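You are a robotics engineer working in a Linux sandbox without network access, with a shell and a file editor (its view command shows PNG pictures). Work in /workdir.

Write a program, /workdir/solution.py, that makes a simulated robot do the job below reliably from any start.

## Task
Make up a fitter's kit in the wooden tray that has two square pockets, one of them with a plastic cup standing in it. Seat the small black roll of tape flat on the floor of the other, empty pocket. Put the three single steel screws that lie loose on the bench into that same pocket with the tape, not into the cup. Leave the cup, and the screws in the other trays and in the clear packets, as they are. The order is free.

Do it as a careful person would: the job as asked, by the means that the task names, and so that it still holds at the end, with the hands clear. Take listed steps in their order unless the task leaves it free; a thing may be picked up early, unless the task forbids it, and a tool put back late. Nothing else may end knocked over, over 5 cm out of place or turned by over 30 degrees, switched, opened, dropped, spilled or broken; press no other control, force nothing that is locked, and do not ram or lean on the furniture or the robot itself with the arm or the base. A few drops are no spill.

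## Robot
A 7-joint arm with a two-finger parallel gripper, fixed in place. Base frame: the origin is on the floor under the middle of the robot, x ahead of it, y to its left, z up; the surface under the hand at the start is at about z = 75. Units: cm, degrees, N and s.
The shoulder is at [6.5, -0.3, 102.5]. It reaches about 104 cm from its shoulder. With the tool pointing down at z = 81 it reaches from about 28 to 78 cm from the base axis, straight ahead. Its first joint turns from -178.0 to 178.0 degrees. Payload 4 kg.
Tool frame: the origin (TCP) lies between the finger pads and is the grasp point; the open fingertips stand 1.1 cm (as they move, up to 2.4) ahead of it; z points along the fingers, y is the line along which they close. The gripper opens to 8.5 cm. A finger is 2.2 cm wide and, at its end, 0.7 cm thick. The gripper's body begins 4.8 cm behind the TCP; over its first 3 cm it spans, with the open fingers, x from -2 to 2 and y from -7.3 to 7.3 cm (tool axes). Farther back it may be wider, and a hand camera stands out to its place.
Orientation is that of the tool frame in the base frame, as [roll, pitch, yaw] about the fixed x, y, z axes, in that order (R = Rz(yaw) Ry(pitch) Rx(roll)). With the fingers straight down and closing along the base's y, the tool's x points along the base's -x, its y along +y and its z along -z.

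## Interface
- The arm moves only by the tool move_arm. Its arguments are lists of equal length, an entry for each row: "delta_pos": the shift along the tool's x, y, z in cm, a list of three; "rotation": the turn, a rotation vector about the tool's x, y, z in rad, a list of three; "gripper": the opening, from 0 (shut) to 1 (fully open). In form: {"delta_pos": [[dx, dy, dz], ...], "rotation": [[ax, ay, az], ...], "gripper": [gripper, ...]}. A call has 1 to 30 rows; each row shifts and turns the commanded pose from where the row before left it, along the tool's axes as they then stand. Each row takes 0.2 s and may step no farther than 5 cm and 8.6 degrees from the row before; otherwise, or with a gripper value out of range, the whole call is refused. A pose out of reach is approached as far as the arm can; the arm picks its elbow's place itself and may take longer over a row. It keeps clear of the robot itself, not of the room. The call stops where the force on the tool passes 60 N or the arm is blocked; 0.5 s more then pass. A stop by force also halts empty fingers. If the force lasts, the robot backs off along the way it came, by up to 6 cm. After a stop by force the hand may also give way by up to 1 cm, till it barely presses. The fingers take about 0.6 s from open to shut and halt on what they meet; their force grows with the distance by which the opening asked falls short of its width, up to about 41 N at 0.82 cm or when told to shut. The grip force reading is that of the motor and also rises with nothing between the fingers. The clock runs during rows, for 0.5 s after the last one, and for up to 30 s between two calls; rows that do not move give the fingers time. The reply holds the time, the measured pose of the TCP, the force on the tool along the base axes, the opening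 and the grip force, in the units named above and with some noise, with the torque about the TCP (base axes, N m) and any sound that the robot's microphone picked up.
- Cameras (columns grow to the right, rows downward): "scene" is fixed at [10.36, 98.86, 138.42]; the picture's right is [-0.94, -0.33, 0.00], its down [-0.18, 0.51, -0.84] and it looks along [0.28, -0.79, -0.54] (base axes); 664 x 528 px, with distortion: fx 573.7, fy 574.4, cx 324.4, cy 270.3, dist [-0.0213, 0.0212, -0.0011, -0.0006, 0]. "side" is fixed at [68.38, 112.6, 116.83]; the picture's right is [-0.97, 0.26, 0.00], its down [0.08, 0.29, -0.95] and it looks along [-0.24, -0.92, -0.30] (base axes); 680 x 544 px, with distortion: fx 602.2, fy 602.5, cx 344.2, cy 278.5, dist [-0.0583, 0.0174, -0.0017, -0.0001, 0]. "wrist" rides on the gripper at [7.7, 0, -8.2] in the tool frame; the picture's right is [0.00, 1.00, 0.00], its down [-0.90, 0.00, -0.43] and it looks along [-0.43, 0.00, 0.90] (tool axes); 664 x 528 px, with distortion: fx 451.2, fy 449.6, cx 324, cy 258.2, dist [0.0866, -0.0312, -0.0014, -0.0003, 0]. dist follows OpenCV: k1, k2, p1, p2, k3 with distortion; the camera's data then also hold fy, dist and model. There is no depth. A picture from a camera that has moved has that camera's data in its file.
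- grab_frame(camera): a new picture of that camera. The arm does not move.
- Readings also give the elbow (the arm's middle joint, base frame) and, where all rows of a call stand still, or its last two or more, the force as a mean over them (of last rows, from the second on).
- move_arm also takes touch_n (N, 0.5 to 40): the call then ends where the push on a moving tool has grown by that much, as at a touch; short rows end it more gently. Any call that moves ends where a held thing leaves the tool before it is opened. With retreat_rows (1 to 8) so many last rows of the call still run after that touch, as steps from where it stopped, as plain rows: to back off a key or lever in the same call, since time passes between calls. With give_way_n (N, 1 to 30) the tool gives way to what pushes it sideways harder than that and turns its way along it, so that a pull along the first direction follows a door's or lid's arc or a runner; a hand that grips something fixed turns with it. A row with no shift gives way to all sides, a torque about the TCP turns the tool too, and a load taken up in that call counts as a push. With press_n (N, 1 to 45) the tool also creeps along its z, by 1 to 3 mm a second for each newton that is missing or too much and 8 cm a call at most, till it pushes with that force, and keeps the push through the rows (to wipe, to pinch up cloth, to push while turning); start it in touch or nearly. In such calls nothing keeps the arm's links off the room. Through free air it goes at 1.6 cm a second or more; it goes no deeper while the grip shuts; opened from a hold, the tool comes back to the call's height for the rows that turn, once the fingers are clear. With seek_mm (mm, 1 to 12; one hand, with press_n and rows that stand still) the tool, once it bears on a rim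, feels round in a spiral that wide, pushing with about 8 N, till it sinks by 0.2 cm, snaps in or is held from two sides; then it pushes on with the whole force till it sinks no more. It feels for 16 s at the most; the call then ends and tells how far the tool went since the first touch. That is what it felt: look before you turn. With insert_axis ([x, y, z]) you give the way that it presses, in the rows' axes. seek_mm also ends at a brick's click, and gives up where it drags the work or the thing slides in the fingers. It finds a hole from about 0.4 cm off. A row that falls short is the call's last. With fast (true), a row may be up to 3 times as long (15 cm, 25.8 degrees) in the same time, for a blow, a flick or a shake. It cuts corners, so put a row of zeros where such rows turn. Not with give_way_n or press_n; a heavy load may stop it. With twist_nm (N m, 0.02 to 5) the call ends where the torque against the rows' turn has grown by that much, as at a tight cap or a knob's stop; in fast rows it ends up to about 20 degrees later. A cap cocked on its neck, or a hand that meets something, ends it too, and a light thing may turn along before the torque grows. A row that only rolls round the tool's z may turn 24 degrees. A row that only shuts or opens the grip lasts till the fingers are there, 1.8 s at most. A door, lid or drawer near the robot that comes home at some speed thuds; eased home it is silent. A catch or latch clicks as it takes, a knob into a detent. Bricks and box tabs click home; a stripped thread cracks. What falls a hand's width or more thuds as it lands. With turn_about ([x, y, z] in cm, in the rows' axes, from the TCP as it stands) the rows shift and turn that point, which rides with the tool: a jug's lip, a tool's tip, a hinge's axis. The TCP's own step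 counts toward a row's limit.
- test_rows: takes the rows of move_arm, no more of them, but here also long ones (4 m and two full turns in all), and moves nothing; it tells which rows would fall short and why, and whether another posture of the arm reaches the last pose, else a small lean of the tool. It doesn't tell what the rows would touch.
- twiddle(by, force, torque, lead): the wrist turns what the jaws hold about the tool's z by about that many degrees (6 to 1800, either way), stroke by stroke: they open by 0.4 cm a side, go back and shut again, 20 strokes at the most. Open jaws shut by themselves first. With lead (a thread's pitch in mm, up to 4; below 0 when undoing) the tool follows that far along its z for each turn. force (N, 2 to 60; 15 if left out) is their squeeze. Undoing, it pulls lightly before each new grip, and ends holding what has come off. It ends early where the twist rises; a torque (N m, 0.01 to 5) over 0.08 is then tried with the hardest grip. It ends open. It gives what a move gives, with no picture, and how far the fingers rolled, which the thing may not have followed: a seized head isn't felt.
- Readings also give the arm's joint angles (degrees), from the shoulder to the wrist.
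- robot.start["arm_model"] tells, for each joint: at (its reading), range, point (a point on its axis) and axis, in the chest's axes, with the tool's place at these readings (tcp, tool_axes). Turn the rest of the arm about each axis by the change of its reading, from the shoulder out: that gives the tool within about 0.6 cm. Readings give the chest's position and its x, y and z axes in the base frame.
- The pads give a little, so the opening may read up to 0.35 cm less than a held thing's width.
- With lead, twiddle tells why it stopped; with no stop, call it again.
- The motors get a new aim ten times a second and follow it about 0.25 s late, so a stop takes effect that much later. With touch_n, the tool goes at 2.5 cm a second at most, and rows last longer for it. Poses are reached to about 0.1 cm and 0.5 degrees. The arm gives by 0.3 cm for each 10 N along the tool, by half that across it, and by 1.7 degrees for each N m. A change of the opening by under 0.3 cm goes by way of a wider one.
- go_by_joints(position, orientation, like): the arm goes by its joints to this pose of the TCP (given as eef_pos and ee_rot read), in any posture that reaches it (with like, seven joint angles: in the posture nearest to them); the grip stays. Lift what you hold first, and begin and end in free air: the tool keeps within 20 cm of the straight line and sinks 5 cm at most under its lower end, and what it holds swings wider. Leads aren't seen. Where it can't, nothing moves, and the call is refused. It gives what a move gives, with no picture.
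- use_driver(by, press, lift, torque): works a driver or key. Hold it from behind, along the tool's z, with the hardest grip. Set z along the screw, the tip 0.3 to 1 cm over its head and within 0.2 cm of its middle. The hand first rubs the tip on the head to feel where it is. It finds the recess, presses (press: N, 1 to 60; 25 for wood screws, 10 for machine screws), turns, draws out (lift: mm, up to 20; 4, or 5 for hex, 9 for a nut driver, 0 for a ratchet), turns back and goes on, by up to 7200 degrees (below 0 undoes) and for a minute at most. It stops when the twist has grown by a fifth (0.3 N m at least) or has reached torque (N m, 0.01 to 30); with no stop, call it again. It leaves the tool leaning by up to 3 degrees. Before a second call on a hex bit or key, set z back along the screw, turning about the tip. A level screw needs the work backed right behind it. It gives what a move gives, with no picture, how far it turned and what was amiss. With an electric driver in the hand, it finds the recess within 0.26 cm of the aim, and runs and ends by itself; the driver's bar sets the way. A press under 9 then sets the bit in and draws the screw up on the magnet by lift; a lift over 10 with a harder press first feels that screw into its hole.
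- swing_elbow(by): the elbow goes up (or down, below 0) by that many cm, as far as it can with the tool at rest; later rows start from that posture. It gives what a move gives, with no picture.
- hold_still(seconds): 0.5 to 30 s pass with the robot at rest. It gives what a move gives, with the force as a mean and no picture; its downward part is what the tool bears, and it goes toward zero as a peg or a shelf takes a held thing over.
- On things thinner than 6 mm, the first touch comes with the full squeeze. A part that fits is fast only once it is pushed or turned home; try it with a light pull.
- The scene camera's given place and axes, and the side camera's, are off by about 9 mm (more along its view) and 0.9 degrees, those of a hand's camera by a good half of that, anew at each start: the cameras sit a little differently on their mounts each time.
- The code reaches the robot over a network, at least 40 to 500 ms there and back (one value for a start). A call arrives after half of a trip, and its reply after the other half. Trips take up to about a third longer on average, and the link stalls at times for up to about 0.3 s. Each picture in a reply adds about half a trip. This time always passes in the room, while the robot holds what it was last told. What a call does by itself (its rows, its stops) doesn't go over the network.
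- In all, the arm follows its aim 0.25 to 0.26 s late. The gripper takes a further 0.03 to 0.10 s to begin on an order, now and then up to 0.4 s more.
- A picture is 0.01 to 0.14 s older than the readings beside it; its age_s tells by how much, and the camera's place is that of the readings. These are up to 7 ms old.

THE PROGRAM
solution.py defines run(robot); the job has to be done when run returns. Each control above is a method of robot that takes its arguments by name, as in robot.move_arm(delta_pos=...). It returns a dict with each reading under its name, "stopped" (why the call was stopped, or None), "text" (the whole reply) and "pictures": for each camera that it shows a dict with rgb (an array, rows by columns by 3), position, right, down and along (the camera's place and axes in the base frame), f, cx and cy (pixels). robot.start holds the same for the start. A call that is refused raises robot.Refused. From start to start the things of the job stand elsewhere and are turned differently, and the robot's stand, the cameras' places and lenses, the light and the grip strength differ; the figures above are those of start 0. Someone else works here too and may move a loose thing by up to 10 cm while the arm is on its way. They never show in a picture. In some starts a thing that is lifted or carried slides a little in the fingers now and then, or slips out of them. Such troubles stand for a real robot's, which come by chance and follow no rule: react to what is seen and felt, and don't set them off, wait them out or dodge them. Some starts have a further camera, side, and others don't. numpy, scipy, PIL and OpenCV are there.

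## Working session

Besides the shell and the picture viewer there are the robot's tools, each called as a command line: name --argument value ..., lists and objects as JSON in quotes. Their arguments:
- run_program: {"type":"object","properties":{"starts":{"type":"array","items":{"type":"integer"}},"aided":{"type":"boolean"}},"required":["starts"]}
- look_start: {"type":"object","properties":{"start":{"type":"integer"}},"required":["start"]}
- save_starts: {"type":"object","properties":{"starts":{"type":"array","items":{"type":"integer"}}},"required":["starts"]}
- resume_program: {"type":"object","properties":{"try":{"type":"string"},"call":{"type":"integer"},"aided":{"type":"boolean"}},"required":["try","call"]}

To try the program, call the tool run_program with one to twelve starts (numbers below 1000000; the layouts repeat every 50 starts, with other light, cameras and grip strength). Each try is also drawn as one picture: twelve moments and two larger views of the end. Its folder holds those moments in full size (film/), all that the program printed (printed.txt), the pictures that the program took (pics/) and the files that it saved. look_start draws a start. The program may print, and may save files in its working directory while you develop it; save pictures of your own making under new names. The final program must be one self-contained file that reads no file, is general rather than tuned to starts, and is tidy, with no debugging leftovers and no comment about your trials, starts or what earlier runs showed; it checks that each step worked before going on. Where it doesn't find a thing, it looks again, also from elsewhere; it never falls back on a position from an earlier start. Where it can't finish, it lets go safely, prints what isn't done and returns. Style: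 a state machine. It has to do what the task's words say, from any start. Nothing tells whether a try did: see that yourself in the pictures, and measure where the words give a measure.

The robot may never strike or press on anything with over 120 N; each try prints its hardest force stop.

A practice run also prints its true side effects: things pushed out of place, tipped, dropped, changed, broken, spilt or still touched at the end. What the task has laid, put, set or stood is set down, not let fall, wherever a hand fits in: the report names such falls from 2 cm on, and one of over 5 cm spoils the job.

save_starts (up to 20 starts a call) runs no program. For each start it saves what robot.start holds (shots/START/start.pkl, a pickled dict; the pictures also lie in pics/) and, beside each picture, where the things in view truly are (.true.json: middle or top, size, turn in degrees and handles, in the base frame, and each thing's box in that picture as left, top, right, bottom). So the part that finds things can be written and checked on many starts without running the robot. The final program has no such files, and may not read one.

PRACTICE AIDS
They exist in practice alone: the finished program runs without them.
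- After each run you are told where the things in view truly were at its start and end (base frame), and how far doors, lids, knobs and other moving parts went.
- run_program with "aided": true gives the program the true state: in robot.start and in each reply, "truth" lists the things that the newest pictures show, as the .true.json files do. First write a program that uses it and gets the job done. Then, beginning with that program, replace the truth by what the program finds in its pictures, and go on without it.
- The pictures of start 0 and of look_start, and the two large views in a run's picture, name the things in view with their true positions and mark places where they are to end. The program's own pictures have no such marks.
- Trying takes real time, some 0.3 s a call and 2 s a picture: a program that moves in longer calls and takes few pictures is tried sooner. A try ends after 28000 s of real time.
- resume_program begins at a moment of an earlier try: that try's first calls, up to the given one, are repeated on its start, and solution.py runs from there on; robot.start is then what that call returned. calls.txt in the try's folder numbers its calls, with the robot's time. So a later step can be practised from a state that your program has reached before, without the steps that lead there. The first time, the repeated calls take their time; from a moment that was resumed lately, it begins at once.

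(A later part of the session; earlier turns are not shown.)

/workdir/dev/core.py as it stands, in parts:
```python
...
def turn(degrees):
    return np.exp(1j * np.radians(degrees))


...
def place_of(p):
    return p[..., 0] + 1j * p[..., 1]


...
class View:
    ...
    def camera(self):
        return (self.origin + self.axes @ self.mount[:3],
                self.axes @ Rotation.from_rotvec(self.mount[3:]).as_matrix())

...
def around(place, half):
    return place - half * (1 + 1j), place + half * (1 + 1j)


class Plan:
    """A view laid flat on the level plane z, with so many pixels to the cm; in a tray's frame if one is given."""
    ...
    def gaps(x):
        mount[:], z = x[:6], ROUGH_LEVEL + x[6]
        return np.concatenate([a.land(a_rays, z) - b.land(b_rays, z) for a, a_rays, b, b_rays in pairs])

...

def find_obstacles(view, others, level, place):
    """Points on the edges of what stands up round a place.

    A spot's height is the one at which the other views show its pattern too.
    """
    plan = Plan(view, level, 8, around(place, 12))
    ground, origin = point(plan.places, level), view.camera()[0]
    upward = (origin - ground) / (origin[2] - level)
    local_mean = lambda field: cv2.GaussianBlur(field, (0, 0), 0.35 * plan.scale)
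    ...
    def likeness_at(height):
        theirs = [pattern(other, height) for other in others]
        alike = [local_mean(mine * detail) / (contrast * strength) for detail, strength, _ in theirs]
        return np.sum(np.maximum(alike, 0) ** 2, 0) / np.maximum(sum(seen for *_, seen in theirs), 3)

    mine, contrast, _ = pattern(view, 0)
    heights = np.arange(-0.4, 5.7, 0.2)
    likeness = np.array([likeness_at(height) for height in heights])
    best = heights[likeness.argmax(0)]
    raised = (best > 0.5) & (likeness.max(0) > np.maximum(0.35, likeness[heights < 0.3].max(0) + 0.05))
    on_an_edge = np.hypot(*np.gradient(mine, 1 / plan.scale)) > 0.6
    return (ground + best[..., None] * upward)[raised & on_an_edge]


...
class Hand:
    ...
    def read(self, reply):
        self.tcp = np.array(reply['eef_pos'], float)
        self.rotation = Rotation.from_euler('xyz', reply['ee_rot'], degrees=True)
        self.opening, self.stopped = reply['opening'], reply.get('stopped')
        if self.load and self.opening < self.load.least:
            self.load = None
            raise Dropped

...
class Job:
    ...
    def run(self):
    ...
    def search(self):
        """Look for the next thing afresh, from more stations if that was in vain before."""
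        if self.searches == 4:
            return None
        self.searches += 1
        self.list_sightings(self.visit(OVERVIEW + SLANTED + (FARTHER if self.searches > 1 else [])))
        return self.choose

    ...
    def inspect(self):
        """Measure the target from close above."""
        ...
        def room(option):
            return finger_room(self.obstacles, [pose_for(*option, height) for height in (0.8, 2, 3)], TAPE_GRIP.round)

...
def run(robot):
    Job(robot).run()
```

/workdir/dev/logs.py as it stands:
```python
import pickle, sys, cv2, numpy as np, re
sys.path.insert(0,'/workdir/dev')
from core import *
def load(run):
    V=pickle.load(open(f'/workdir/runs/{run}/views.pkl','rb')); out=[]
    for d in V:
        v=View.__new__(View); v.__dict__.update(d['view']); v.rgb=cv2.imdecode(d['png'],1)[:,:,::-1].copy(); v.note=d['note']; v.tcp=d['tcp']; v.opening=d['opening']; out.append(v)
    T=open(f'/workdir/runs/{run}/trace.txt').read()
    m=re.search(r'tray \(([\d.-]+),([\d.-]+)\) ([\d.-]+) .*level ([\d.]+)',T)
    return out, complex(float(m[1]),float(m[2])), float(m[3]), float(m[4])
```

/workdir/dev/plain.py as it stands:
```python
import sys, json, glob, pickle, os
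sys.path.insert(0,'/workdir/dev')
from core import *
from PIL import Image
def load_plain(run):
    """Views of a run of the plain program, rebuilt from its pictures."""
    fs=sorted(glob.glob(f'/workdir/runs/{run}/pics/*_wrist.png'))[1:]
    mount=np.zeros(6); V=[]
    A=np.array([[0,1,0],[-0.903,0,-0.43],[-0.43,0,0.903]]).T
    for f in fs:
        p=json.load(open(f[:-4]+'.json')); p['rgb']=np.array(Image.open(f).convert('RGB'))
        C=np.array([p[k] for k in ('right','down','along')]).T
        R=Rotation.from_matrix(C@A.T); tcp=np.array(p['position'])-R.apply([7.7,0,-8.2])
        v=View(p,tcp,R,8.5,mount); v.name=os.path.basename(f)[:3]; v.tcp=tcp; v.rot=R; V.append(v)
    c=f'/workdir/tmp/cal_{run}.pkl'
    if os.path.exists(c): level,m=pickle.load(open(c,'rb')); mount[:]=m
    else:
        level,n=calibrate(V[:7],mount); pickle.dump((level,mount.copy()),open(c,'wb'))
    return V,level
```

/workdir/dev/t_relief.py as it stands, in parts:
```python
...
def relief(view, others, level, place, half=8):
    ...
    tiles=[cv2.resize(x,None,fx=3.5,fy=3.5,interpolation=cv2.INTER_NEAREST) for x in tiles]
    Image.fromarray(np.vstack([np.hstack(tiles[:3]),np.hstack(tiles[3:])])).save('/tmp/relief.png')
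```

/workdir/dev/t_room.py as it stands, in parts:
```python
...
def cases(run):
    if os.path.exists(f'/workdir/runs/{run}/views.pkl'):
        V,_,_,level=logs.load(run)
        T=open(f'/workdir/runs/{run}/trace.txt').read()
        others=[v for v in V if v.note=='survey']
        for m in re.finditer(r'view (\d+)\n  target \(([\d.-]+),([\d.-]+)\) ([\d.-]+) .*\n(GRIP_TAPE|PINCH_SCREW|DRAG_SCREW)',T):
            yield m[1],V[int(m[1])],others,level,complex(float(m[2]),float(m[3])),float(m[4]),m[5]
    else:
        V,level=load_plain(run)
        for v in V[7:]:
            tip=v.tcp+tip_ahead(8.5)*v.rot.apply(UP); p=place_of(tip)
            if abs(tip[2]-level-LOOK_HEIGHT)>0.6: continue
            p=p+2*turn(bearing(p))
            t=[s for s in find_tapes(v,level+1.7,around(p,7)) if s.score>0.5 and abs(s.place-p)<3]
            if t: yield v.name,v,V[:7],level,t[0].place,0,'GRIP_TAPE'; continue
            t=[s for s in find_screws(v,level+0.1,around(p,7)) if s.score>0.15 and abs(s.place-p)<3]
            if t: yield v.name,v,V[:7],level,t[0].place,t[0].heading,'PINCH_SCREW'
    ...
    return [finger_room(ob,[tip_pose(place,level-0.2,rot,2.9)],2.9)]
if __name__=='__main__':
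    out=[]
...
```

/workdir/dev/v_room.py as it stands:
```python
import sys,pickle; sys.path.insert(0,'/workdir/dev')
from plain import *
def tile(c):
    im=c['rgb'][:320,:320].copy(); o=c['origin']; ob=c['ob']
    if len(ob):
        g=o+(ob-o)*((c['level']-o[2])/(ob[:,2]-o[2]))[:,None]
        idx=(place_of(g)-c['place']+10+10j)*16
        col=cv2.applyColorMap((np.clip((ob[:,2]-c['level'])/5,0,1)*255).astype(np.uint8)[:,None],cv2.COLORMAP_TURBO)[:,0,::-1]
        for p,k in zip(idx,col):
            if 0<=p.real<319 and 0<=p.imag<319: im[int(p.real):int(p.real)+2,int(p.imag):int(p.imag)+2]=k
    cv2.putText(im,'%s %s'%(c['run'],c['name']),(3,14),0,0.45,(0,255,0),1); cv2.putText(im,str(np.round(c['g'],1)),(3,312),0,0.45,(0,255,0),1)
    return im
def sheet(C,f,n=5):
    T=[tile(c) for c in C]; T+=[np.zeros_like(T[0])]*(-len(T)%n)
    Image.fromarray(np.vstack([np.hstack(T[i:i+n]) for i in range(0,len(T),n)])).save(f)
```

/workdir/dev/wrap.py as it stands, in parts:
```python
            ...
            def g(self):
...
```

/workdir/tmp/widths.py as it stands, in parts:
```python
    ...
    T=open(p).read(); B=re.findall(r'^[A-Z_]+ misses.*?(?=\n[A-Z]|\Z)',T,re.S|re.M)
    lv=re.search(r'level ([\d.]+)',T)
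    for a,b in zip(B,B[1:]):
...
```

run_program --starts '[520,526,534,537]'

```text
start 520: the program ran to its end; ended at 736 s after 410 calls; force stops 0; side effects: cover was pushed out of place; picture: runs/033_start520/film.png
truly, at the start (base frame, cm): black insulating tape middle [31.2, 34.5, 75.9], turned -174.0 degrees; divided wooden tray near part top [81.5, 12.7, 75.7], turned 11.0 degrees; screw middle [35.6, 59.2, 75.2], turned 82.0 degrees; screw middle [33.5, 47.0, 75.2], turned -17.0 degrees; screw middle [30.3, 45.6, 75.2], turned 137.0 degrees; spare phone middle [31.4, 23.2, 75.5], turned -82.0 degrees; blanking plate middle [45.4, 27.4, 76.8], turned 180.0 degrees; blanking plate middle [51.8, 28.5, 78.2], turned -97.0 degrees; blanking plate middle [50.3, 27.7, 76.6], turned 37.0 degrees; earbud case lid middle [39.9, 13.2, 77.4], turned to -0.0 degrees (shut 0.0, open 100.0); blanking plate middle [50.6, 25.0, 76.5], turned -180.0 degrees; earbud case middle [39.9, 13.3, 76.0], turned -42.0 degrees; green bottle cap middle [49.1, 21.2, 76.2], turned -90.0 degrees; blanking plate middle [54.2, 28.9, 76.4], turned -97.0 degrees
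truly, at the end (base frame, cm): black insulating tape middle [79.9, 12.9, 76.6], turned 143.0 degrees; divided wooden tray near part top [81.3, 13.0, 75.7], turned 10.0 degrees; jute sacking middle [52.4, -9.4, 76.0], its own corners [[32.2, 13.5, 75.3], [41.9, -39.6, 75.2], [74.9, -33.6, 75.4], [64.6, 17.3, 75.4]], 70% lying open
truly, parts that move: earbud case lid turns from 0 (shut) to 100 (open) degrees: -0 at the start, -0 to -0 on the way, -0 at the end; piano switch rocker turns from 0 (shut) to 10 (open) degrees: 0 at the start, 0 to 0 on the way, 0 at the end; piano switch rocker turns from 0 (shut) to 10 (open) degrees: 0 at the start, 0 to 0 on the way, 0 at the end; piano switch rocker turns from 0 (shut) to 10 (open) degrees: 0 at the start, 0 to 0 on the way, 0 at the end; piano switch rocker turns from 0 (shut) to 10 (open) degrees: -0 at the start, -0 to -0 on the way, -0 at the end; piano switch rocker turns from 0 (shut) to 10 (open) degrees: 0 at the start, 0 to 0 on the way, 0 at the end; piano switch rocker turns from 0 (shut) to 10 (open) degrees: 0 at the start, 0 to 0 on the way, 0 at the end; piano switch rocker turns from 0 (shut) to 10 (open) degrees: 0 at the start, 0 to 0 on the way, 0 at the end
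Not set down: the tape slipped and fell into the pocket.
Not done: only 2 of 3 screws are in the pocket.
V | i  T c a s k | i  p c PLANT(39.87,27.27)-41 | i  p c PLANT(32.74,32.77)49 | i  p c PLANT(43.10,30.68)132 V | i k | i  d i  p c a s k | i  p c a s k | i  d i  d i  d i  p i  p i  p i  p i  p i  p i | SEARCH | SEARCH | SEARCH | SEARCH | SEARCH .

start 526: the program ran to its end; ended at 965 s after 493 calls; force stops 0; side effects: cover was pushed out of place; picture: runs/033_start526/film.png
truly, at the start (base frame, cm): black insulating tape middle [35.9, 55.2, 75.9], turned 135.0 degrees; screw middle [42.9, 50.9, 75.2], turned -161.0 degrees; screw middle [37.4, 34.5, 75.2], turned 57.0 degrees; screw middle [44.7, 39.5, 75.2], turned 145.0 degrees; jute sacking middle [52.4, -14.4, 76.0], its own corners [[32.2, 8.5, 75.3], [41.9, -44.6, 75.2], [74.9, -38.6, 75.4], [64.6, 12.3, 75.4]], 70% lying open; black phone middle [49.9, 5.1, 75.9], turned -71.0 degrees; earbud case lid middle [39.9, 8.2, 77.4], turned to -0.0 degrees (shut 0.0, open 100.0); earbud case middle [39.9, 8.3, 76.0], turned -42.0 degrees; small oil bottle middle [60.3, 9.6, 76.5], turned 111.0 degrees; oil bottle cap middle [62.4, 10.5, 76.6], turned 111.0 degrees; green bottle cap middle [49.1, 16.2, 76.2], turned -90.0 degrees; fennel sachet middle [50.5, 16.1, 75.4], its own corners [[46.4, 19.6, 75.4], [46.4, 12.6, 75.4], [54.5, 12.6, 75.4], [54.5, 19.6, 75.4]], 100% lying open; pink string middle [62.2, 14.1, 75.4]; blanking plate middle [50.6, 20.0, 76.5], turned -180.0 degrees; blanking plate middle [57.6, 21.1, 77.4], turned 152.0 degrees; blanking plate middle [51.8, 23.5, 78.2], turned -97.0 degrees
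truly, at the end (base frame, cm): black insulating tape middle [80.2, 7.5, 76.6], turned 124.0 degrees; divided wooden tray near part top [81.5, 7.7, 75.7], turned 11.0 degrees; screw middle [84.0, 8.3, 75.9], turned 104.0 degrees; screw middle [83.6, 8.1, 75.9], turned 110.0 degrees; screw middle [84.6, 8.3, 75.9], turned 96.0 degrees; divided wooden tray middle [85.8, 8.6, 77.9], turned 11.0 degrees; plastic cup middle [90.4, 9.5, 79.5], turned -90.0 degrees; screw tray middle [79.8, 22.7, 77.9], turned -29.0 degrees; oil bottle cap middle [62.4, 10.5, 76.6], turned 111.0 degrees; clear wrapper middle [66.0, 19.4, 75.6], its own corners [[62.2, 19.5, 75.6], [66.6, 15.7, 76.4], [69.8, 19.1, 75.3], [65.3, 23.0, 76.2]], 100% lying open; blanking plate middle [98.3, 12.4, 76.5], turned 32.0 degrees; small oil bottle middle [60.3, 9.6, 76.5], turned 111.0 degrees; pink string middle [62.2, 14.1, 75.4]; blanking plate middle [100.5, 5.8, 76.1], turned 149.0 degrees; blanking plate middle [100.4, 10.3, 75.5], turned 8.0 degrees; piano switch rocker middle [72.5, 29.2, 76.6], turned to -0.0 degrees (shut 0.0, open 10.0)
truly, parts that move: earbud case lid turns from 0 (shut) to 100 (open) degrees: -0 at the start, -0 to -0 on the way, -0 at the end; piano switch rocker turns from 0 (shut) to 10 (open) degrees: 0 at the start, 0 to 0 on the way, 0 at the end; piano switch rocker turns from 0 (shut) to 10 (open) degrees: 0 at the start, 0 to 0 on the way, 0 at the end; piano switch rocker turns from 0 (shut) to 10 (open) degrees: -0 at the start, -0 to -0 on the way, -0 at the end; piano switch rocker turns from 0 (shut) to 10 (open) degrees: -0 at the start, -0 to -0 on the way, -0 at the end; piano switch rocker turns from 0 (shut) to 10 (open) degrees: -0 at the start,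 -0 to -0 on the way, -0 at the end; piano switch rocker turns from 0 (shut) to 10 (open) degrees: 0 at the start, 0 to 0 on the way, 0 at the end; piano switch rocker turns from 0 (shut) to 10 (open) degrees: 0 at the start, 0 to 0 on the way, 0 at the end
Not set down: the tape slipped and fell into the pocket.
V | i  T i i  T c a s k | i  p c PLANT(39.92,22.68)-17 | i  p c PLANT(31.96,27.30)81 | i  p c PLANT(44.55,25.81)126 V | i k | i  p c a s k | i  d i  p i  d i  p i  d i  p i  d i | SEARCH | i  p i  d i  p i  d i  p c a s k | SEARCH | SEARCH | i | SEARCH | SEARCH | i  p i  d i  p c a s k | .

start 534: the program ran to its end; ended at 590 s after 259 calls; force stops 0; side effects: none; picture: runs/033_start534/film.png
truly, at the start (base frame, cm): black insulating tape middle [35.8, 51.5, 75.9], turned 71.0 degrees; divided wooden tray near part top [81.5, 17.7, 75.7], turned 11.0 degrees; screw middle [27.6, 37.7, 75.2], turned 134.0 degrees; screw middle [33.5, 35.2, 75.2], turned 173.0 degrees; screw middle [23.8, 38.3, 75.2], turned -118.0 degrees; blanking plate middle [45.4, 32.4, 76.8], turned 180.0 degrees; earbud case lid middle [39.9, 18.2, 77.4], turned to -0.0 degrees (shut 0.0, open 100.0); spare phone middle [31.4, 28.2, 75.5], turned -82.0 degrees; blanking plate middle [51.8, 33.5, 78.2], turned -97.0 degrees; earbud case middle [39.9, 18.3, 76.0], turned -42.0 degrees; green bottle cap middle [49.1, 26.2, 76.2], turned -90.0 degrees; blanking plate middle [50.3, 32.7, 76.6], turned 37.0 degrees; blanking plate middle [50.6, 30.0, 76.5], turned -180.0 degrees; fennel sachet middle [50.5, 26.1, 75.4], its own corners [[46.4, 29.6, 75.4], [46.4, 22.6, 75.4], [54.5, 22.6, 75.4], [54.5, 29.6, 75.4]], 100% lying open; blanking plate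 middle [54.2, 33.9, 76.4], turned -97.0 degrees; blanking plate middle [57.6, 31.1, 77.4], turned 152.0 degrees
truly, at the end (base frame, cm): black insulating tape middle [80.0, 17.4, 76.6], turned 22.0 degrees; divided wooden tray near part top [81.5, 17.6, 75.7], turned 11.0 degrees; screw middle [83.9, 18.2, 75.9], turned 101.0 degrees; screw middle [83.3, 17.9, 75.9], turned 109.0 degrees; screw middle [84.8, 18.1, 75.9], turned 86.0 degrees; divided wooden tray middle [85.7, 18.5, 77.9], turned 11.0 degrees; plastic cup middle [90.4, 19.4, 79.5], turned -90.0 degrees; screw tray middle [79.8, 32.7, 77.9], turned -29.0 degrees; oil bottle cap middle [62.4, 20.5, 76.6], turned 111.0 degrees; clear wrapper middle [66.0, 29.4, 75.6], its own corners [[62.2, 29.5, 75.6], [66.6, 25.7, 76.4], [69.8, 29.1, 75.3], [65.3, 33.0, 76.2]], 100% lying open; blanking plate middle [98.3, 22.4, 76.5], turned 32.0 degrees; small oil bottle middle [60.3, 19.6, 76.5], turned 111.0 degrees; pink string middle [62.2, 24.1, 75.4]; blanking plate middle [100.5, 15.8, 76.1], turned 149.0 degrees; blanking plate middle [100.4, 20.3, 75.5], turned 8.0 degrees; piano switch rocker middle [72.5, 39.2, 76.6], turned to -0.0 degrees (shut 0.0, open 10.0)
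truly, parts that move: earbud case lid turns from 0 (shut) to 100 (open) degrees: -0 at the start, -0 to -0 on the way, -0 at the end; piano switch rocker turns from 0 (shut) to 10 (open) degrees: 0 at the start, 0 to 0 on the way, -0 at the end
Not set down: the tape slipped and fell into the pocket.
V | i  T c a s k | i  p c PLANT(39.93,32.21)-0 | i  p c PLANT(31.31,37.84)63 | SEARCH | i  p c PLANT(42.66,35.86)118 V | i k | i  d i  p i  d i  p c a s k | i  d i  p c a s k | SEARCH | i  p c a s k | .

start 537: the program ran to its end; ended at 397 s after 193 calls; force stops 0; side effects: none; picture: runs/033_start537/film.png
truly, at the start (base frame, cm): black insulating tape middle [30.2, 32.9, 75.9], turned 26.0 degrees; divided wooden tray near part top [81.5, 12.7, 75.7], turned 11.0 degrees; screw middle [35.5, 50.4, 75.2], turned -174.0 degrees; screw middle [24.4, 68.2, 75.2], turned -160.0 degrees; earbud case lid middle [39.9, 13.2, 77.4], turned to -0.0 degrees (shut 0.0, open 100.0); earbud case middle [39.9, 13.4, 76.0], turned -42.0 degrees; black phone middle [49.9, 10.1, 75.9], turned -71.0 degrees; green bottle cap middle [49.1, 21.2, 76.2], turned -90.0 degrees; fennel sachet middle [50.5, 21.1, 75.4], its own corners [[46.4, 24.6, 75.4], [46.4, 17.6, 75.4], [54.5, 17.6, 75.4], [54.5, 24.6, 75.4]], 100% lying open; blanking plate middle [45.4, 27.4, 76.8], turned 180.0 degrees; blanking plate middle [50.6, 25.0, 76.5], turned -180.0 degrees; blanking plate middle [51.8, 28.5, 78.2], turned -97.0 degrees; spare phone middle [31.4, 23.2, 75.5], turned -82.0 degrees; small oil bottle middle [60.3, 14.7, 76.5], turned 111.0 degrees; blanking plate middle [50.3, 27.7, 76.6], turned 37.0 degrees; blanking plate middle [57.6, 26.1, 77.4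], turned 152.0 degrees
truly, at the end (base frame, cm): black insulating tape middle [80.2, 12.2, 76.6], turned -21.0 degrees; divided wooden tray near part top [81.5, 12.6, 75.7], turned 12.0 degrees; screw middle [84.5, 13.1, 75.9], turned 96.0 degrees; screw middle [83.4, 12.9, 75.9], turned 107.0 degrees; screw middle [83.9, 13.1, 75.9], turned 100.0 degrees; divided wooden tray middle [85.8, 13.5, 77.9], turned 12.0 degrees; plastic cup middle [90.4, 14.4, 79.5], turned -89.0 degrees; screw tray middle [79.8, 27.7, 77.9], turned -29.0 degrees; oil bottle cap middle [62.4, 15.5, 76.6], turned 111.0 degrees; clear wrapper middle [65.9, 24.4, 75.6], its own corners [[62.2, 24.5, 75.6], [66.6, 20.7, 76.4], [69.8, 24.1, 75.3], [65.3, 28.1, 76.2]], 100% lying open; blanking plate middle [98.3, 17.4, 76.5], turned 32.0 degrees; small oil bottle middle [60.3, 14.7, 76.5], turned 111.0 degrees; pink string middle [62.2, 19.1, 75.4]; blanking plate middle [100.5, 10.8, 76.1], turned 149.0 degrees; blanking plate middle [100.4, 15.3, 75.5], turned 8.0 degrees; blanking plate middle [102.4, 13.2, 76.5], turned -32.0 degrees
truly, parts that move: earbud case lid turns from 0 (shut) to 100 (open) degrees: -0 at the start, -0 to -0 on the way, -0 at the end; piano switch rocker turns from 0 (shut) to 10 (open) degrees: 0 at the start, 0 to 0 on the way, 0 at the end; piano switch rocker turns from 0 (shut) to 10 (open) degrees: 0 at the start, 0 to 0 on the way, 0 at the end; piano switch rocker turns from 0 (shut) to 10 (open) degrees: 0 at the start, 0 to 0 on the way, 0 at the end; piano switch rocker turns from 0 (shut) to 10 (open) degrees: 0 at the start, 0 to 0 on the way, 0 at the end; piano switch rocker turns from 0 (shut) to 10 (open) degrees: -0 at the start, -0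 to -0 on the way, -0 at the end
Not set down: the tape slipped and fell into the pocket.
V | i  T c a s k | i  p c PLANT(39.96,27.69)-15 | i  p c PLANT(28.65,32.37)116 | i  p c PLANT(44.26,31.22)97 V | i k | i  d i  p c a s k | i  p c a s k | i  d i  p c a s k | .
```

```bash
cd /workdir; cat > dev/v_seq.py <<'E'
import sys,re; sys.path.insert(0,'/workdir/dev')
from plain import *
import logs
def seq(run,first=0,last=99):
    V,tray,_,level=logs.load(run); T=open(f'/workdir/runs/{run}/trace.txt').read()
    T=T[T.rindex('SURVEY'):]; tiles=[]
    for m in re.finditer(r'view (\d+)\n  target \(([\d.-]+),([\d.-]+)\) ([\d.-]+) .*\nSIZE_UP.*\n  obstacles \d+ room ([\d.-]+)\n(\w+)[^\n]*\n((?:   t.*\n)*)',T):
        v=V[int(m[1])]; p=complex(float(m[2]),float(m[3])); im=Plan(v,level,20,around(p,7)).rgb[:280,:280].copy()
        tips=[complex(float(a),float(b)) for a,b,z in re.findall(r'tip \[ *([\d.]+) +([\d.]+) +([\d.]+)',m[7]) if float(z)<76.3]
        px=lambda q:(int((q-p).imag*20+140),int((q-p).real*20+140))
        if m[6]=='DRAG_SCREW' and len(tips)>1: cv2.arrowedLine(im,px(tips[0]),px(tips[-1]),(0,255,255),1)
        cv2.line(im,px(p+1.5*turn(float(m[4]))),px(p+2.2*turn(float(m[4]))),(255,0,0),1); cv2.line(im,px(p-1.5*turn(float(m[4]))),px(p-2.2*turn(float(m[4]))),(255,0,0),1)
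        cv2.putText(im,'%s v%s %s r%s'%(run[9:],m[1],m[6][:4],m[5]),(3,14),0,0.45,(0,255,0),1); tiles.append(im)
    return tiles[first:last]
def sheet(T,f,n=7):
    T=T+[np.zeros_like(T[0])]*(-len(T)%n)
    Image.fromarray(np.vstack([np.hstack(T[i:i+n]) for i in range(0,len(T),n)])).save(f)
if __name__=='__main__':
    sheet([t for a in sys.argv[1:] for t in seq(a.split(':')[0],*map(int,a.split(':')[1:]))],'/tmp/seq.png')
E
python3 dev/v_seq.py 033_start520:0:8 033_start526:0:16 033_start534:0:4
```

```text
(no output)
```

View /tmp/seq.png

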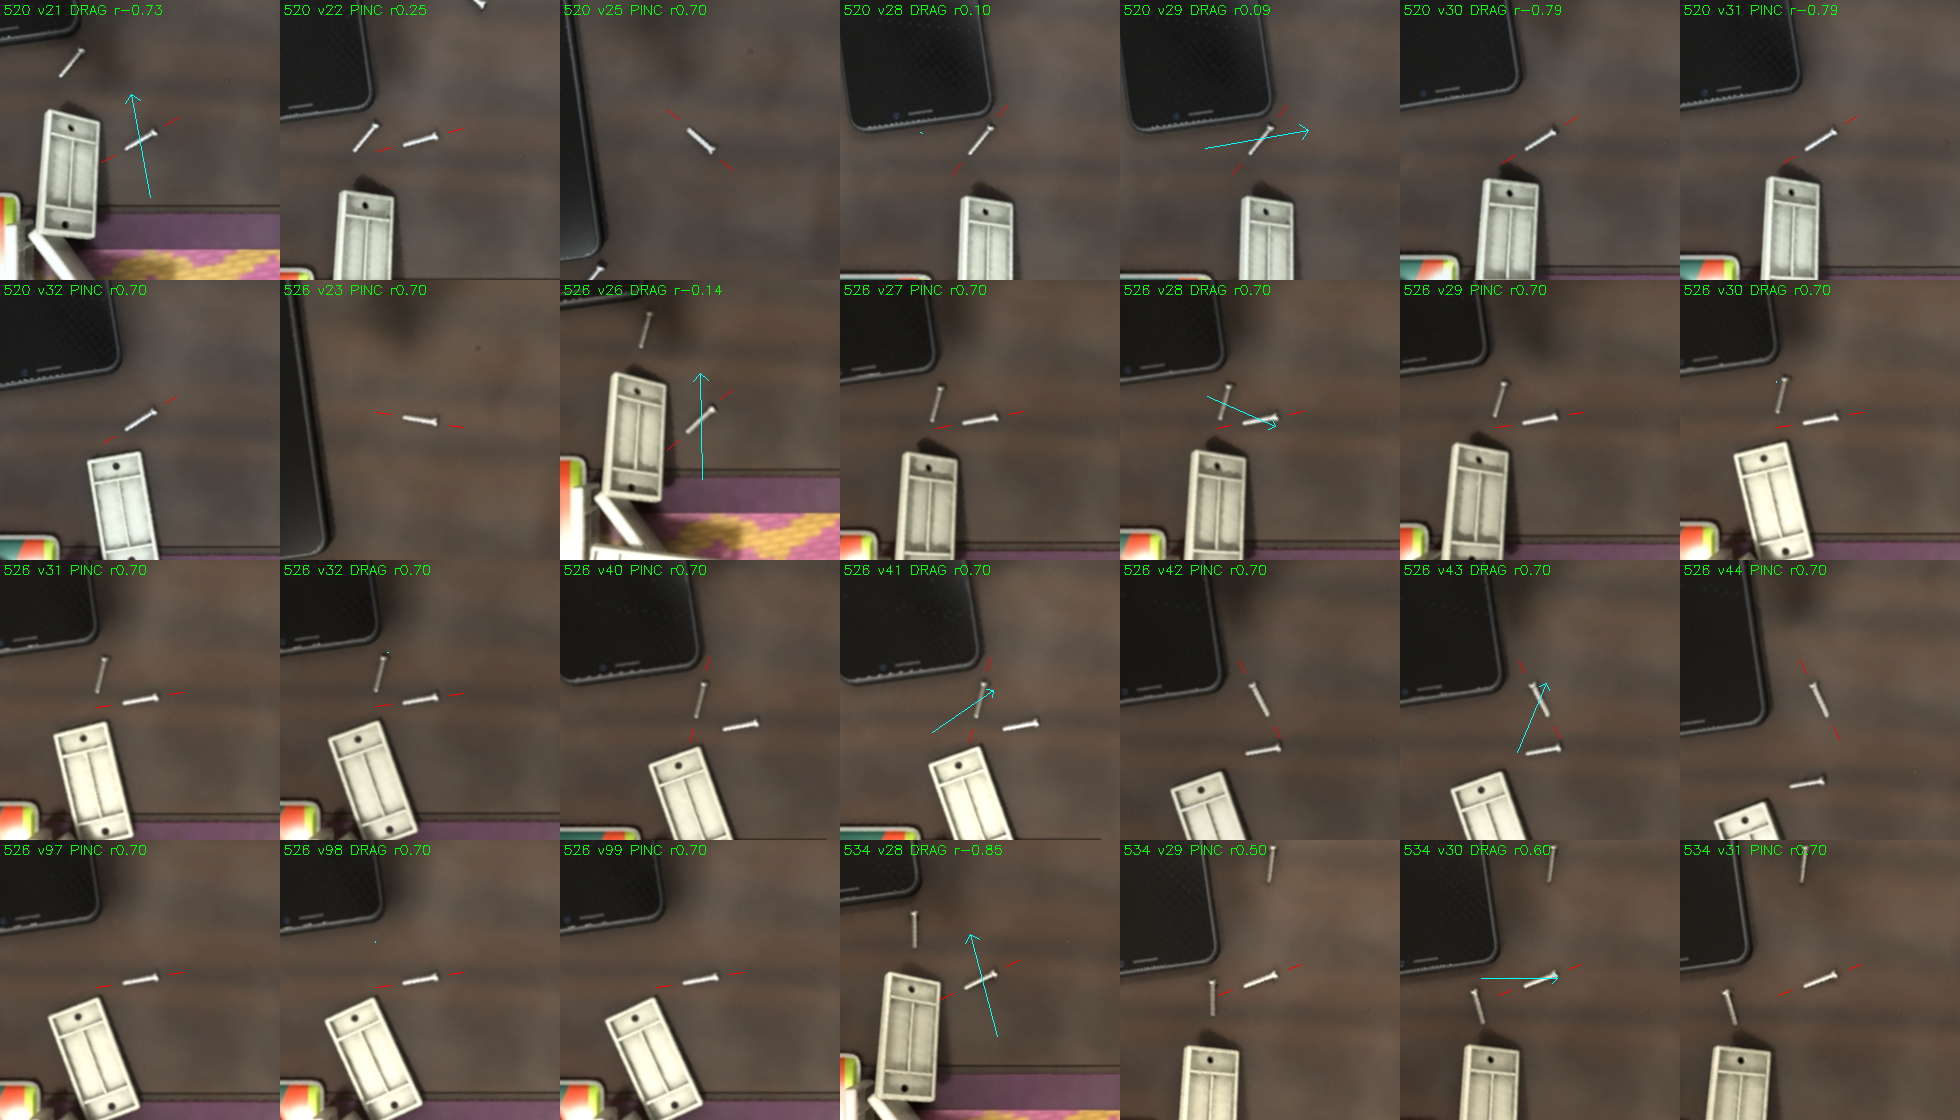

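```bash
cd /workdir; cat > dev/t_rel2.py <<'E'
import sys,re,inspect; sys.path.insert(0,'/workdir/dev')
from plain import *
import logs, core
src=inspect.getsource(core.find_obstacles)
src=src[:src.index('    best = heights')]+'    return plan, heights, likeness, mine\n'
ns=dict(vars(core)); exec(src,ns); raw=ns['find_obstacles']
cm=lambda a,lo,hi: cv2.applyColorMap((np.clip((a-lo)/(hi-lo),0,1)*255).astype(np.uint8),cv2.COLORMAP_TURBO)[:,:,::-1]
rows=[]
for run,n,p in (('033_start526',27,40.8+25.6j),('033_start520',28,39.8+27.3j),('027_start400',18,68.8+14.1j)):
    V,_,_,level=logs.load(run); others=[v for v in V[:n] if v.note=='survey'][-7:]
    plan,H,L,mine=raw(V[n],others,level,p); edge=(np.hypot(*np.gradient(mine,1/8))>0.6)[...,None]
    best=H[L.argmax(0)]
    t=[plan.rgb,cm(best,-0.4,1.6)*edge,cm(L.max(0),0,1)*edge,cm(L.max(0)-L[H<0.3].max(0),0,0.3)*edge,cm(L.max(0)-L[H<0.1].max(0),0,0.3)*edge]
    rows.append(np.hstack([cv2.resize(x[32:160,32:160],None,fx=3,fy=3,interpolation=cv2.INTER_NEAREST) for x in t])); print(level)
Image.fromarray(np.vstack(rows)).save('/tmp/relief.png')
E
python3 dev/t_rel2.py
```

```text
75.22
75.25
75.12
```

View /tmp/relief.png

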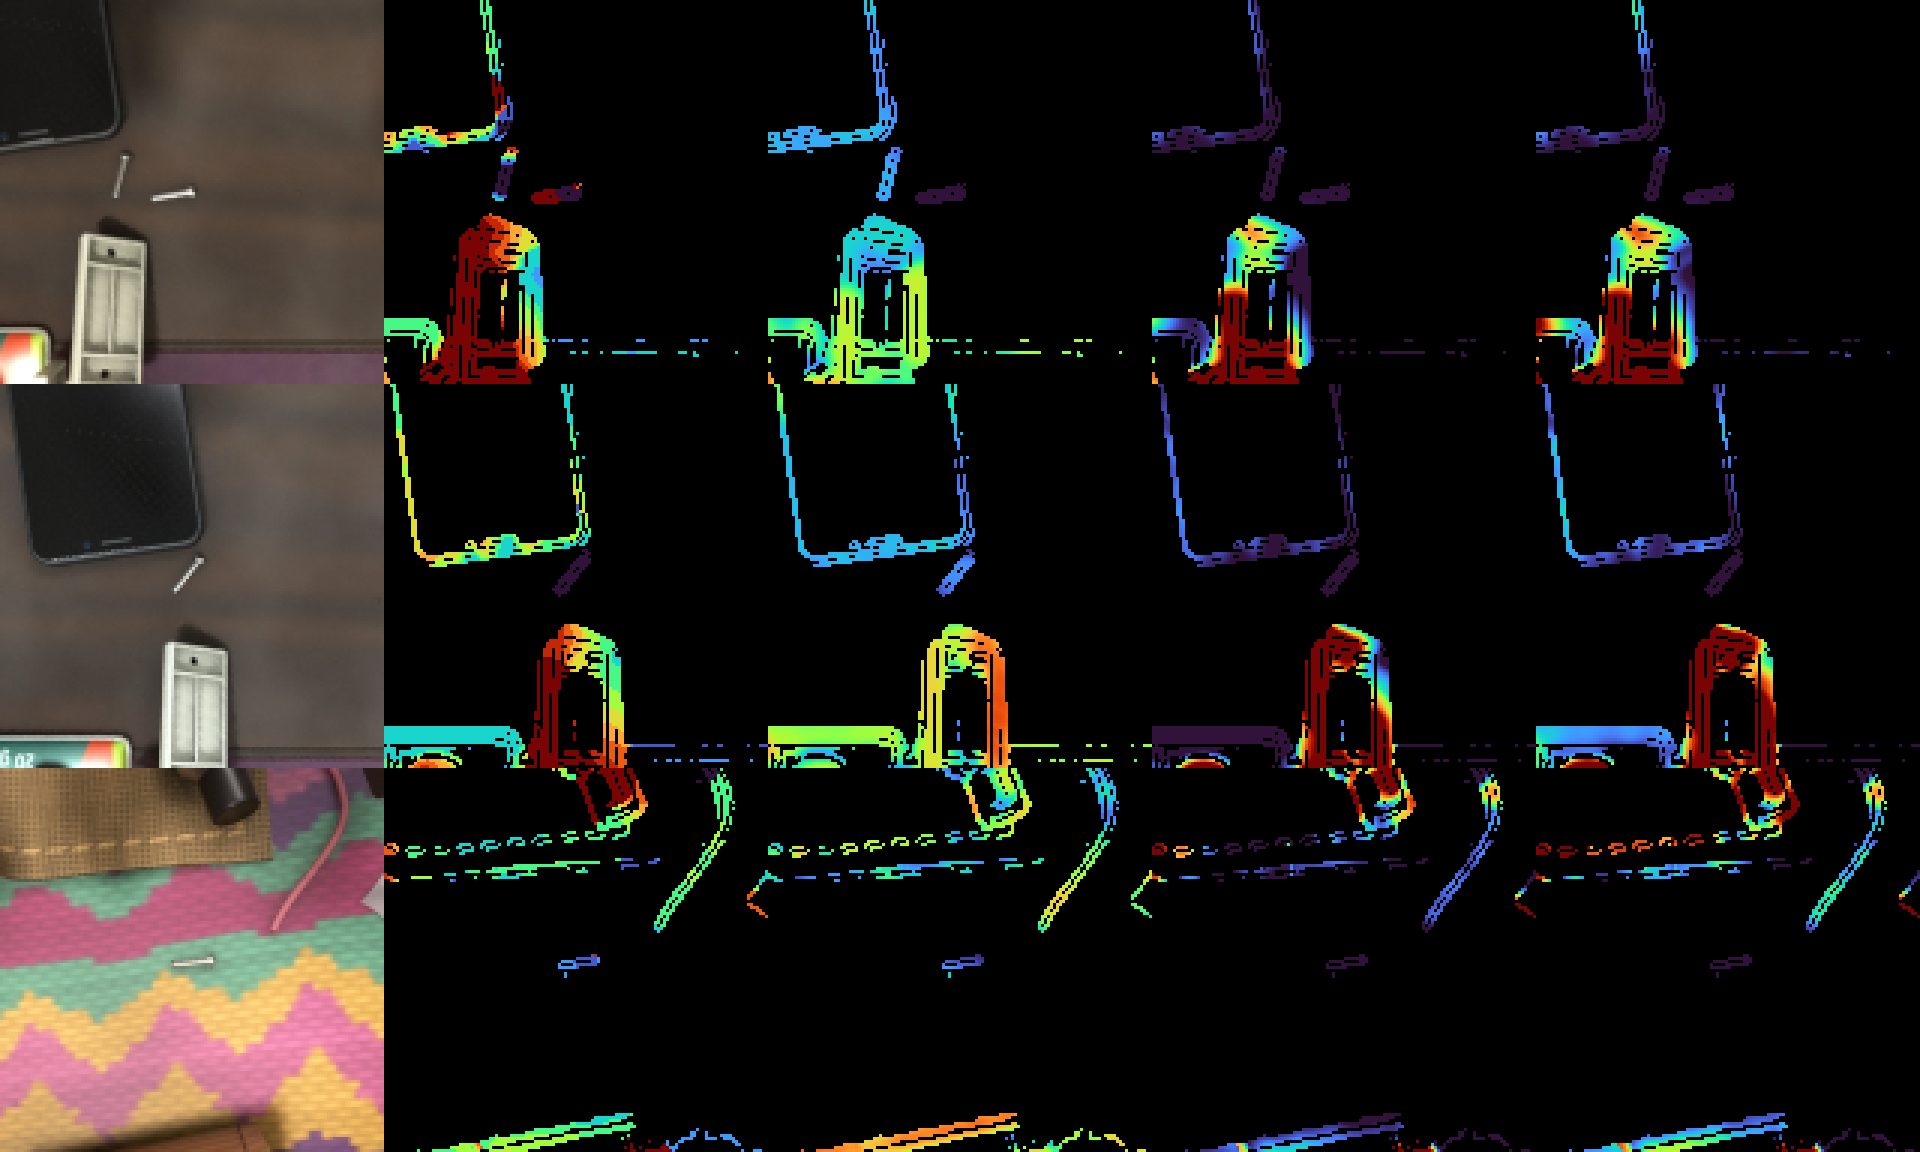

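```bash
cd /workdir; cat > dev/t_raw.py <<'E'
import sys,re,inspect,os; sys.path.insert(0,'/workdir/dev')
from plain import *
import core, logs, t_room
src=inspect.getsource(core.find_obstacles)
src=src[:src.index('    best = heights')]+'    return plan, heights, likeness, mine, ground, upward\n'
ns=dict(vars(core)); exec(src,ns); raw=ns['find_obstacles']
def cases(run):
    if run<'032': yield from t_room.cases(run); return
    V,_,_,level=logs.load(run); T=open(f'/workdir/runs/{run}/trace.txt').read(); T=T[T.rindex('SURVEY'):]
    level=float(re.search(r'level ([\d.]+)',T)[1]); others=[v for v in V if v.note=='survey'][-7:]
    for m in re.finditer(r'view (\d+)\n  target \(([\d.-]+),([\d.-]+)\) ([\d.-]+) .*\nSIZE_UP.*\n.*\n(GRIP_TAPE|PINCH_SCREW|DRAG_SCREW)',T):
        yield m[1],V[int(m[1])],others,level,complex(float(m[2]),float(m[3])),float(m[4]),m[5]
out=[]
for run in sys.argv[2:]:
    for name,v,others,level,place,heading,kind in cases(run):
        if run[:3]=='025' and place.real>48: continue
        plan,H,L,mine,ground,upward=raw(v,others,level,place); g=np.hypot(*np.gradient(mine,1/8)); e=g>0.45
        best=H[L.argmax(0)]
        out.append(dict(run=run,name=name,kind=kind,place=place,heading=heading,level=level,pts=(ground+best[...,None]*upward)[e].astype(np.float32),grad=g[e],best=best[e],top=L.max(0)[e],f0=L[H<0.1].max(0)[e],f2=L[H<0.3].max(0)[e],rgb=Plan(v,level,16,around(place,10)).rgb,origin=v.camera()[0]))
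pickle.dump(out,open(sys.argv[1],'wb'))
E
R=$(ls runs | grep -E "^(01[6-9]|02[0-9]|03[1-3])_")
A=$(echo $R | tr ' ' '\n' | awk 'NR%2'); B=$(echo $R | tr ' ' '\n' | awk 'NR%2==0')
export OMP_NUM_THREADS=1 OPENBLAS_NUM_THREADS=1; python3 dev/t_raw.py tmp/raw_a.pkl $A & python3 dev/t_raw.py tmp/raw_b.pkl $B; wait
cat > dev/t_thr.py <<'E'
import sys; sys.path.insert(0,'/workdir/dev')
from v_room import *
from t_room import gaps
C=pickle.load(open('/workdir/tmp/raw_a.pkl','rb'))+pickle.load(open('/workdir/tmp/raw_b.pkl','rb'))
def apply(hmin,top,margin,flat):
    for c in C:
        ok=(c['grad']>0.6)&(c['best']>hmin)&(c['top']>top)&(c['top']>c[flat]+margin)
        p=c['pts'][ok]; c['ob']=p[np.abs(place_of(p)-c['place'])>(3.4 if c['kind']=='GRIP_TAPE' else 1.3)]
        c['g']=gaps(c['ob'].astype(float),c['level'],c['place'],c['heading'],c['kind'])
if __name__=='__main__':
  for par in ((0.5,0.35,0.05,'f2'),(0.3,0.25,0.04,'f0'),(0.3,0.18,0.03,'f0'),(0.3,0.12,0.02,'f0')):
    apply(*par); nat=[c for c in C if c['run']<'032' and (c['place'].real<50 or c['place'].imag>40)]
    print(par,len(nat),[(c['run'],c['name'],c['kind'][0],round(float(c['g'][0]),1)) for c in nat if c['g'][0]<(0.65 if c['kind'][0]=='G' else 0.2)])
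    print('   planted',[(c['name'],round(float(c['g'][0]),1)) for c in C if c['run']=='033_start526' and int(c['name']) in (27,29,40,42)])
E
python3 dev/t_thr.py
```

```text
(0.5, 0.35, 0.05, 'f2') 641 [('031_start48', '086', 'P', -0.8), ('031_start48', '098', 'P', -0.9), ('025_start369', '76', 'P', -0.4), ('025_start369', '82', 'P', -0.9)]
   planted [('27', 0.7), ('29', 0.7), ('40', 0.7), ('42', 0.7)]
(0.3, 0.25, 0.04, 'f0') 641 [('031_start48', '086', 'P', -0.8), ('031_start48', '098', 'P', -1.0), ('025_start369', '76', 'P', -0.7), ('025_start369', '82', 'P', -0.9), ('027_start418', '9', 'G', 0.5), ('028_start27', '115', 'P', -0.2), ('028_start27', '136', 'P', -0.1)]
   planted [('27', -0.4), ('29', -0.5), ('40', 0.7), ('42', 0.7)]
(0.3, 0.18, 0.03, 'f0') 641 [('018_start114', '26', 'P', 0.0), ('029_start40', '130', 'P', -0.4), ('031_start48', '086', 'P', -0.8), ('031_start48', '098', 'P', -1.0), ('031_start48', '108', 'P', 0.1), ('025_start369', '76', 'P', -1.0), ('025_start369', '82', 'P', -0.9), ('027_start418', '9', 'G', 0.5), ('028_start27', '115', 'P', -0.2), ('028_start27', '136', 'P', -0.2)]
   planted [('27', -0.4), ('29', -0.5), ('40', 0.7), ('42', -0.1)]
(0.3, 0.12, 0.02, 'f0') 641 [('018_start114', '26', 'P', -0.2), ('029_start38', '086', 'P', 0.1), ('029_start40', '130', 'P', -0.8), ('031_start48', '086', 'P', -0.8), ('031_start48', '098', 'P', -1.0), ('031_start48', '108', 'P', 0.1), ('025_start369', '76', 'P', -1.1), ('025_start369', '82', 'P', -0.9), ('027_start418', '9', 'G', 0.5), ('028_start27', '115', 'P', -0.2), ('028_start27', '126', 'P', -0.1), ('028_start27', '136', 'P', -0.3)]
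   planted [('27', -0.4), ('29', -0.5), ('40', -0.4), ('42', -0.2)]
```

```bash
cd /workdir; python3 - <<'E'
import sys; sys.path.insert(0,'/workdir/dev')
from t_thr import *
apply(0.3,0.18,0.03,'f0')
want=[('018_start114','26'),('029_start40','130'),('028_start27','115'),('028_start27','136'),('029_start38','086'),('027_start418','9'),('033_start526','27'),('033_start520','28'),('027_start400','18'),('031_start48','086')]
sheet([c for w in want for c in C if (c['run'],c['name'])==w],'/tmp/room.png',5)
Image.open('/tmp/room.png').resize((2000,800)).save('/tmp/room.png')
E
```

```text
(no output)
```

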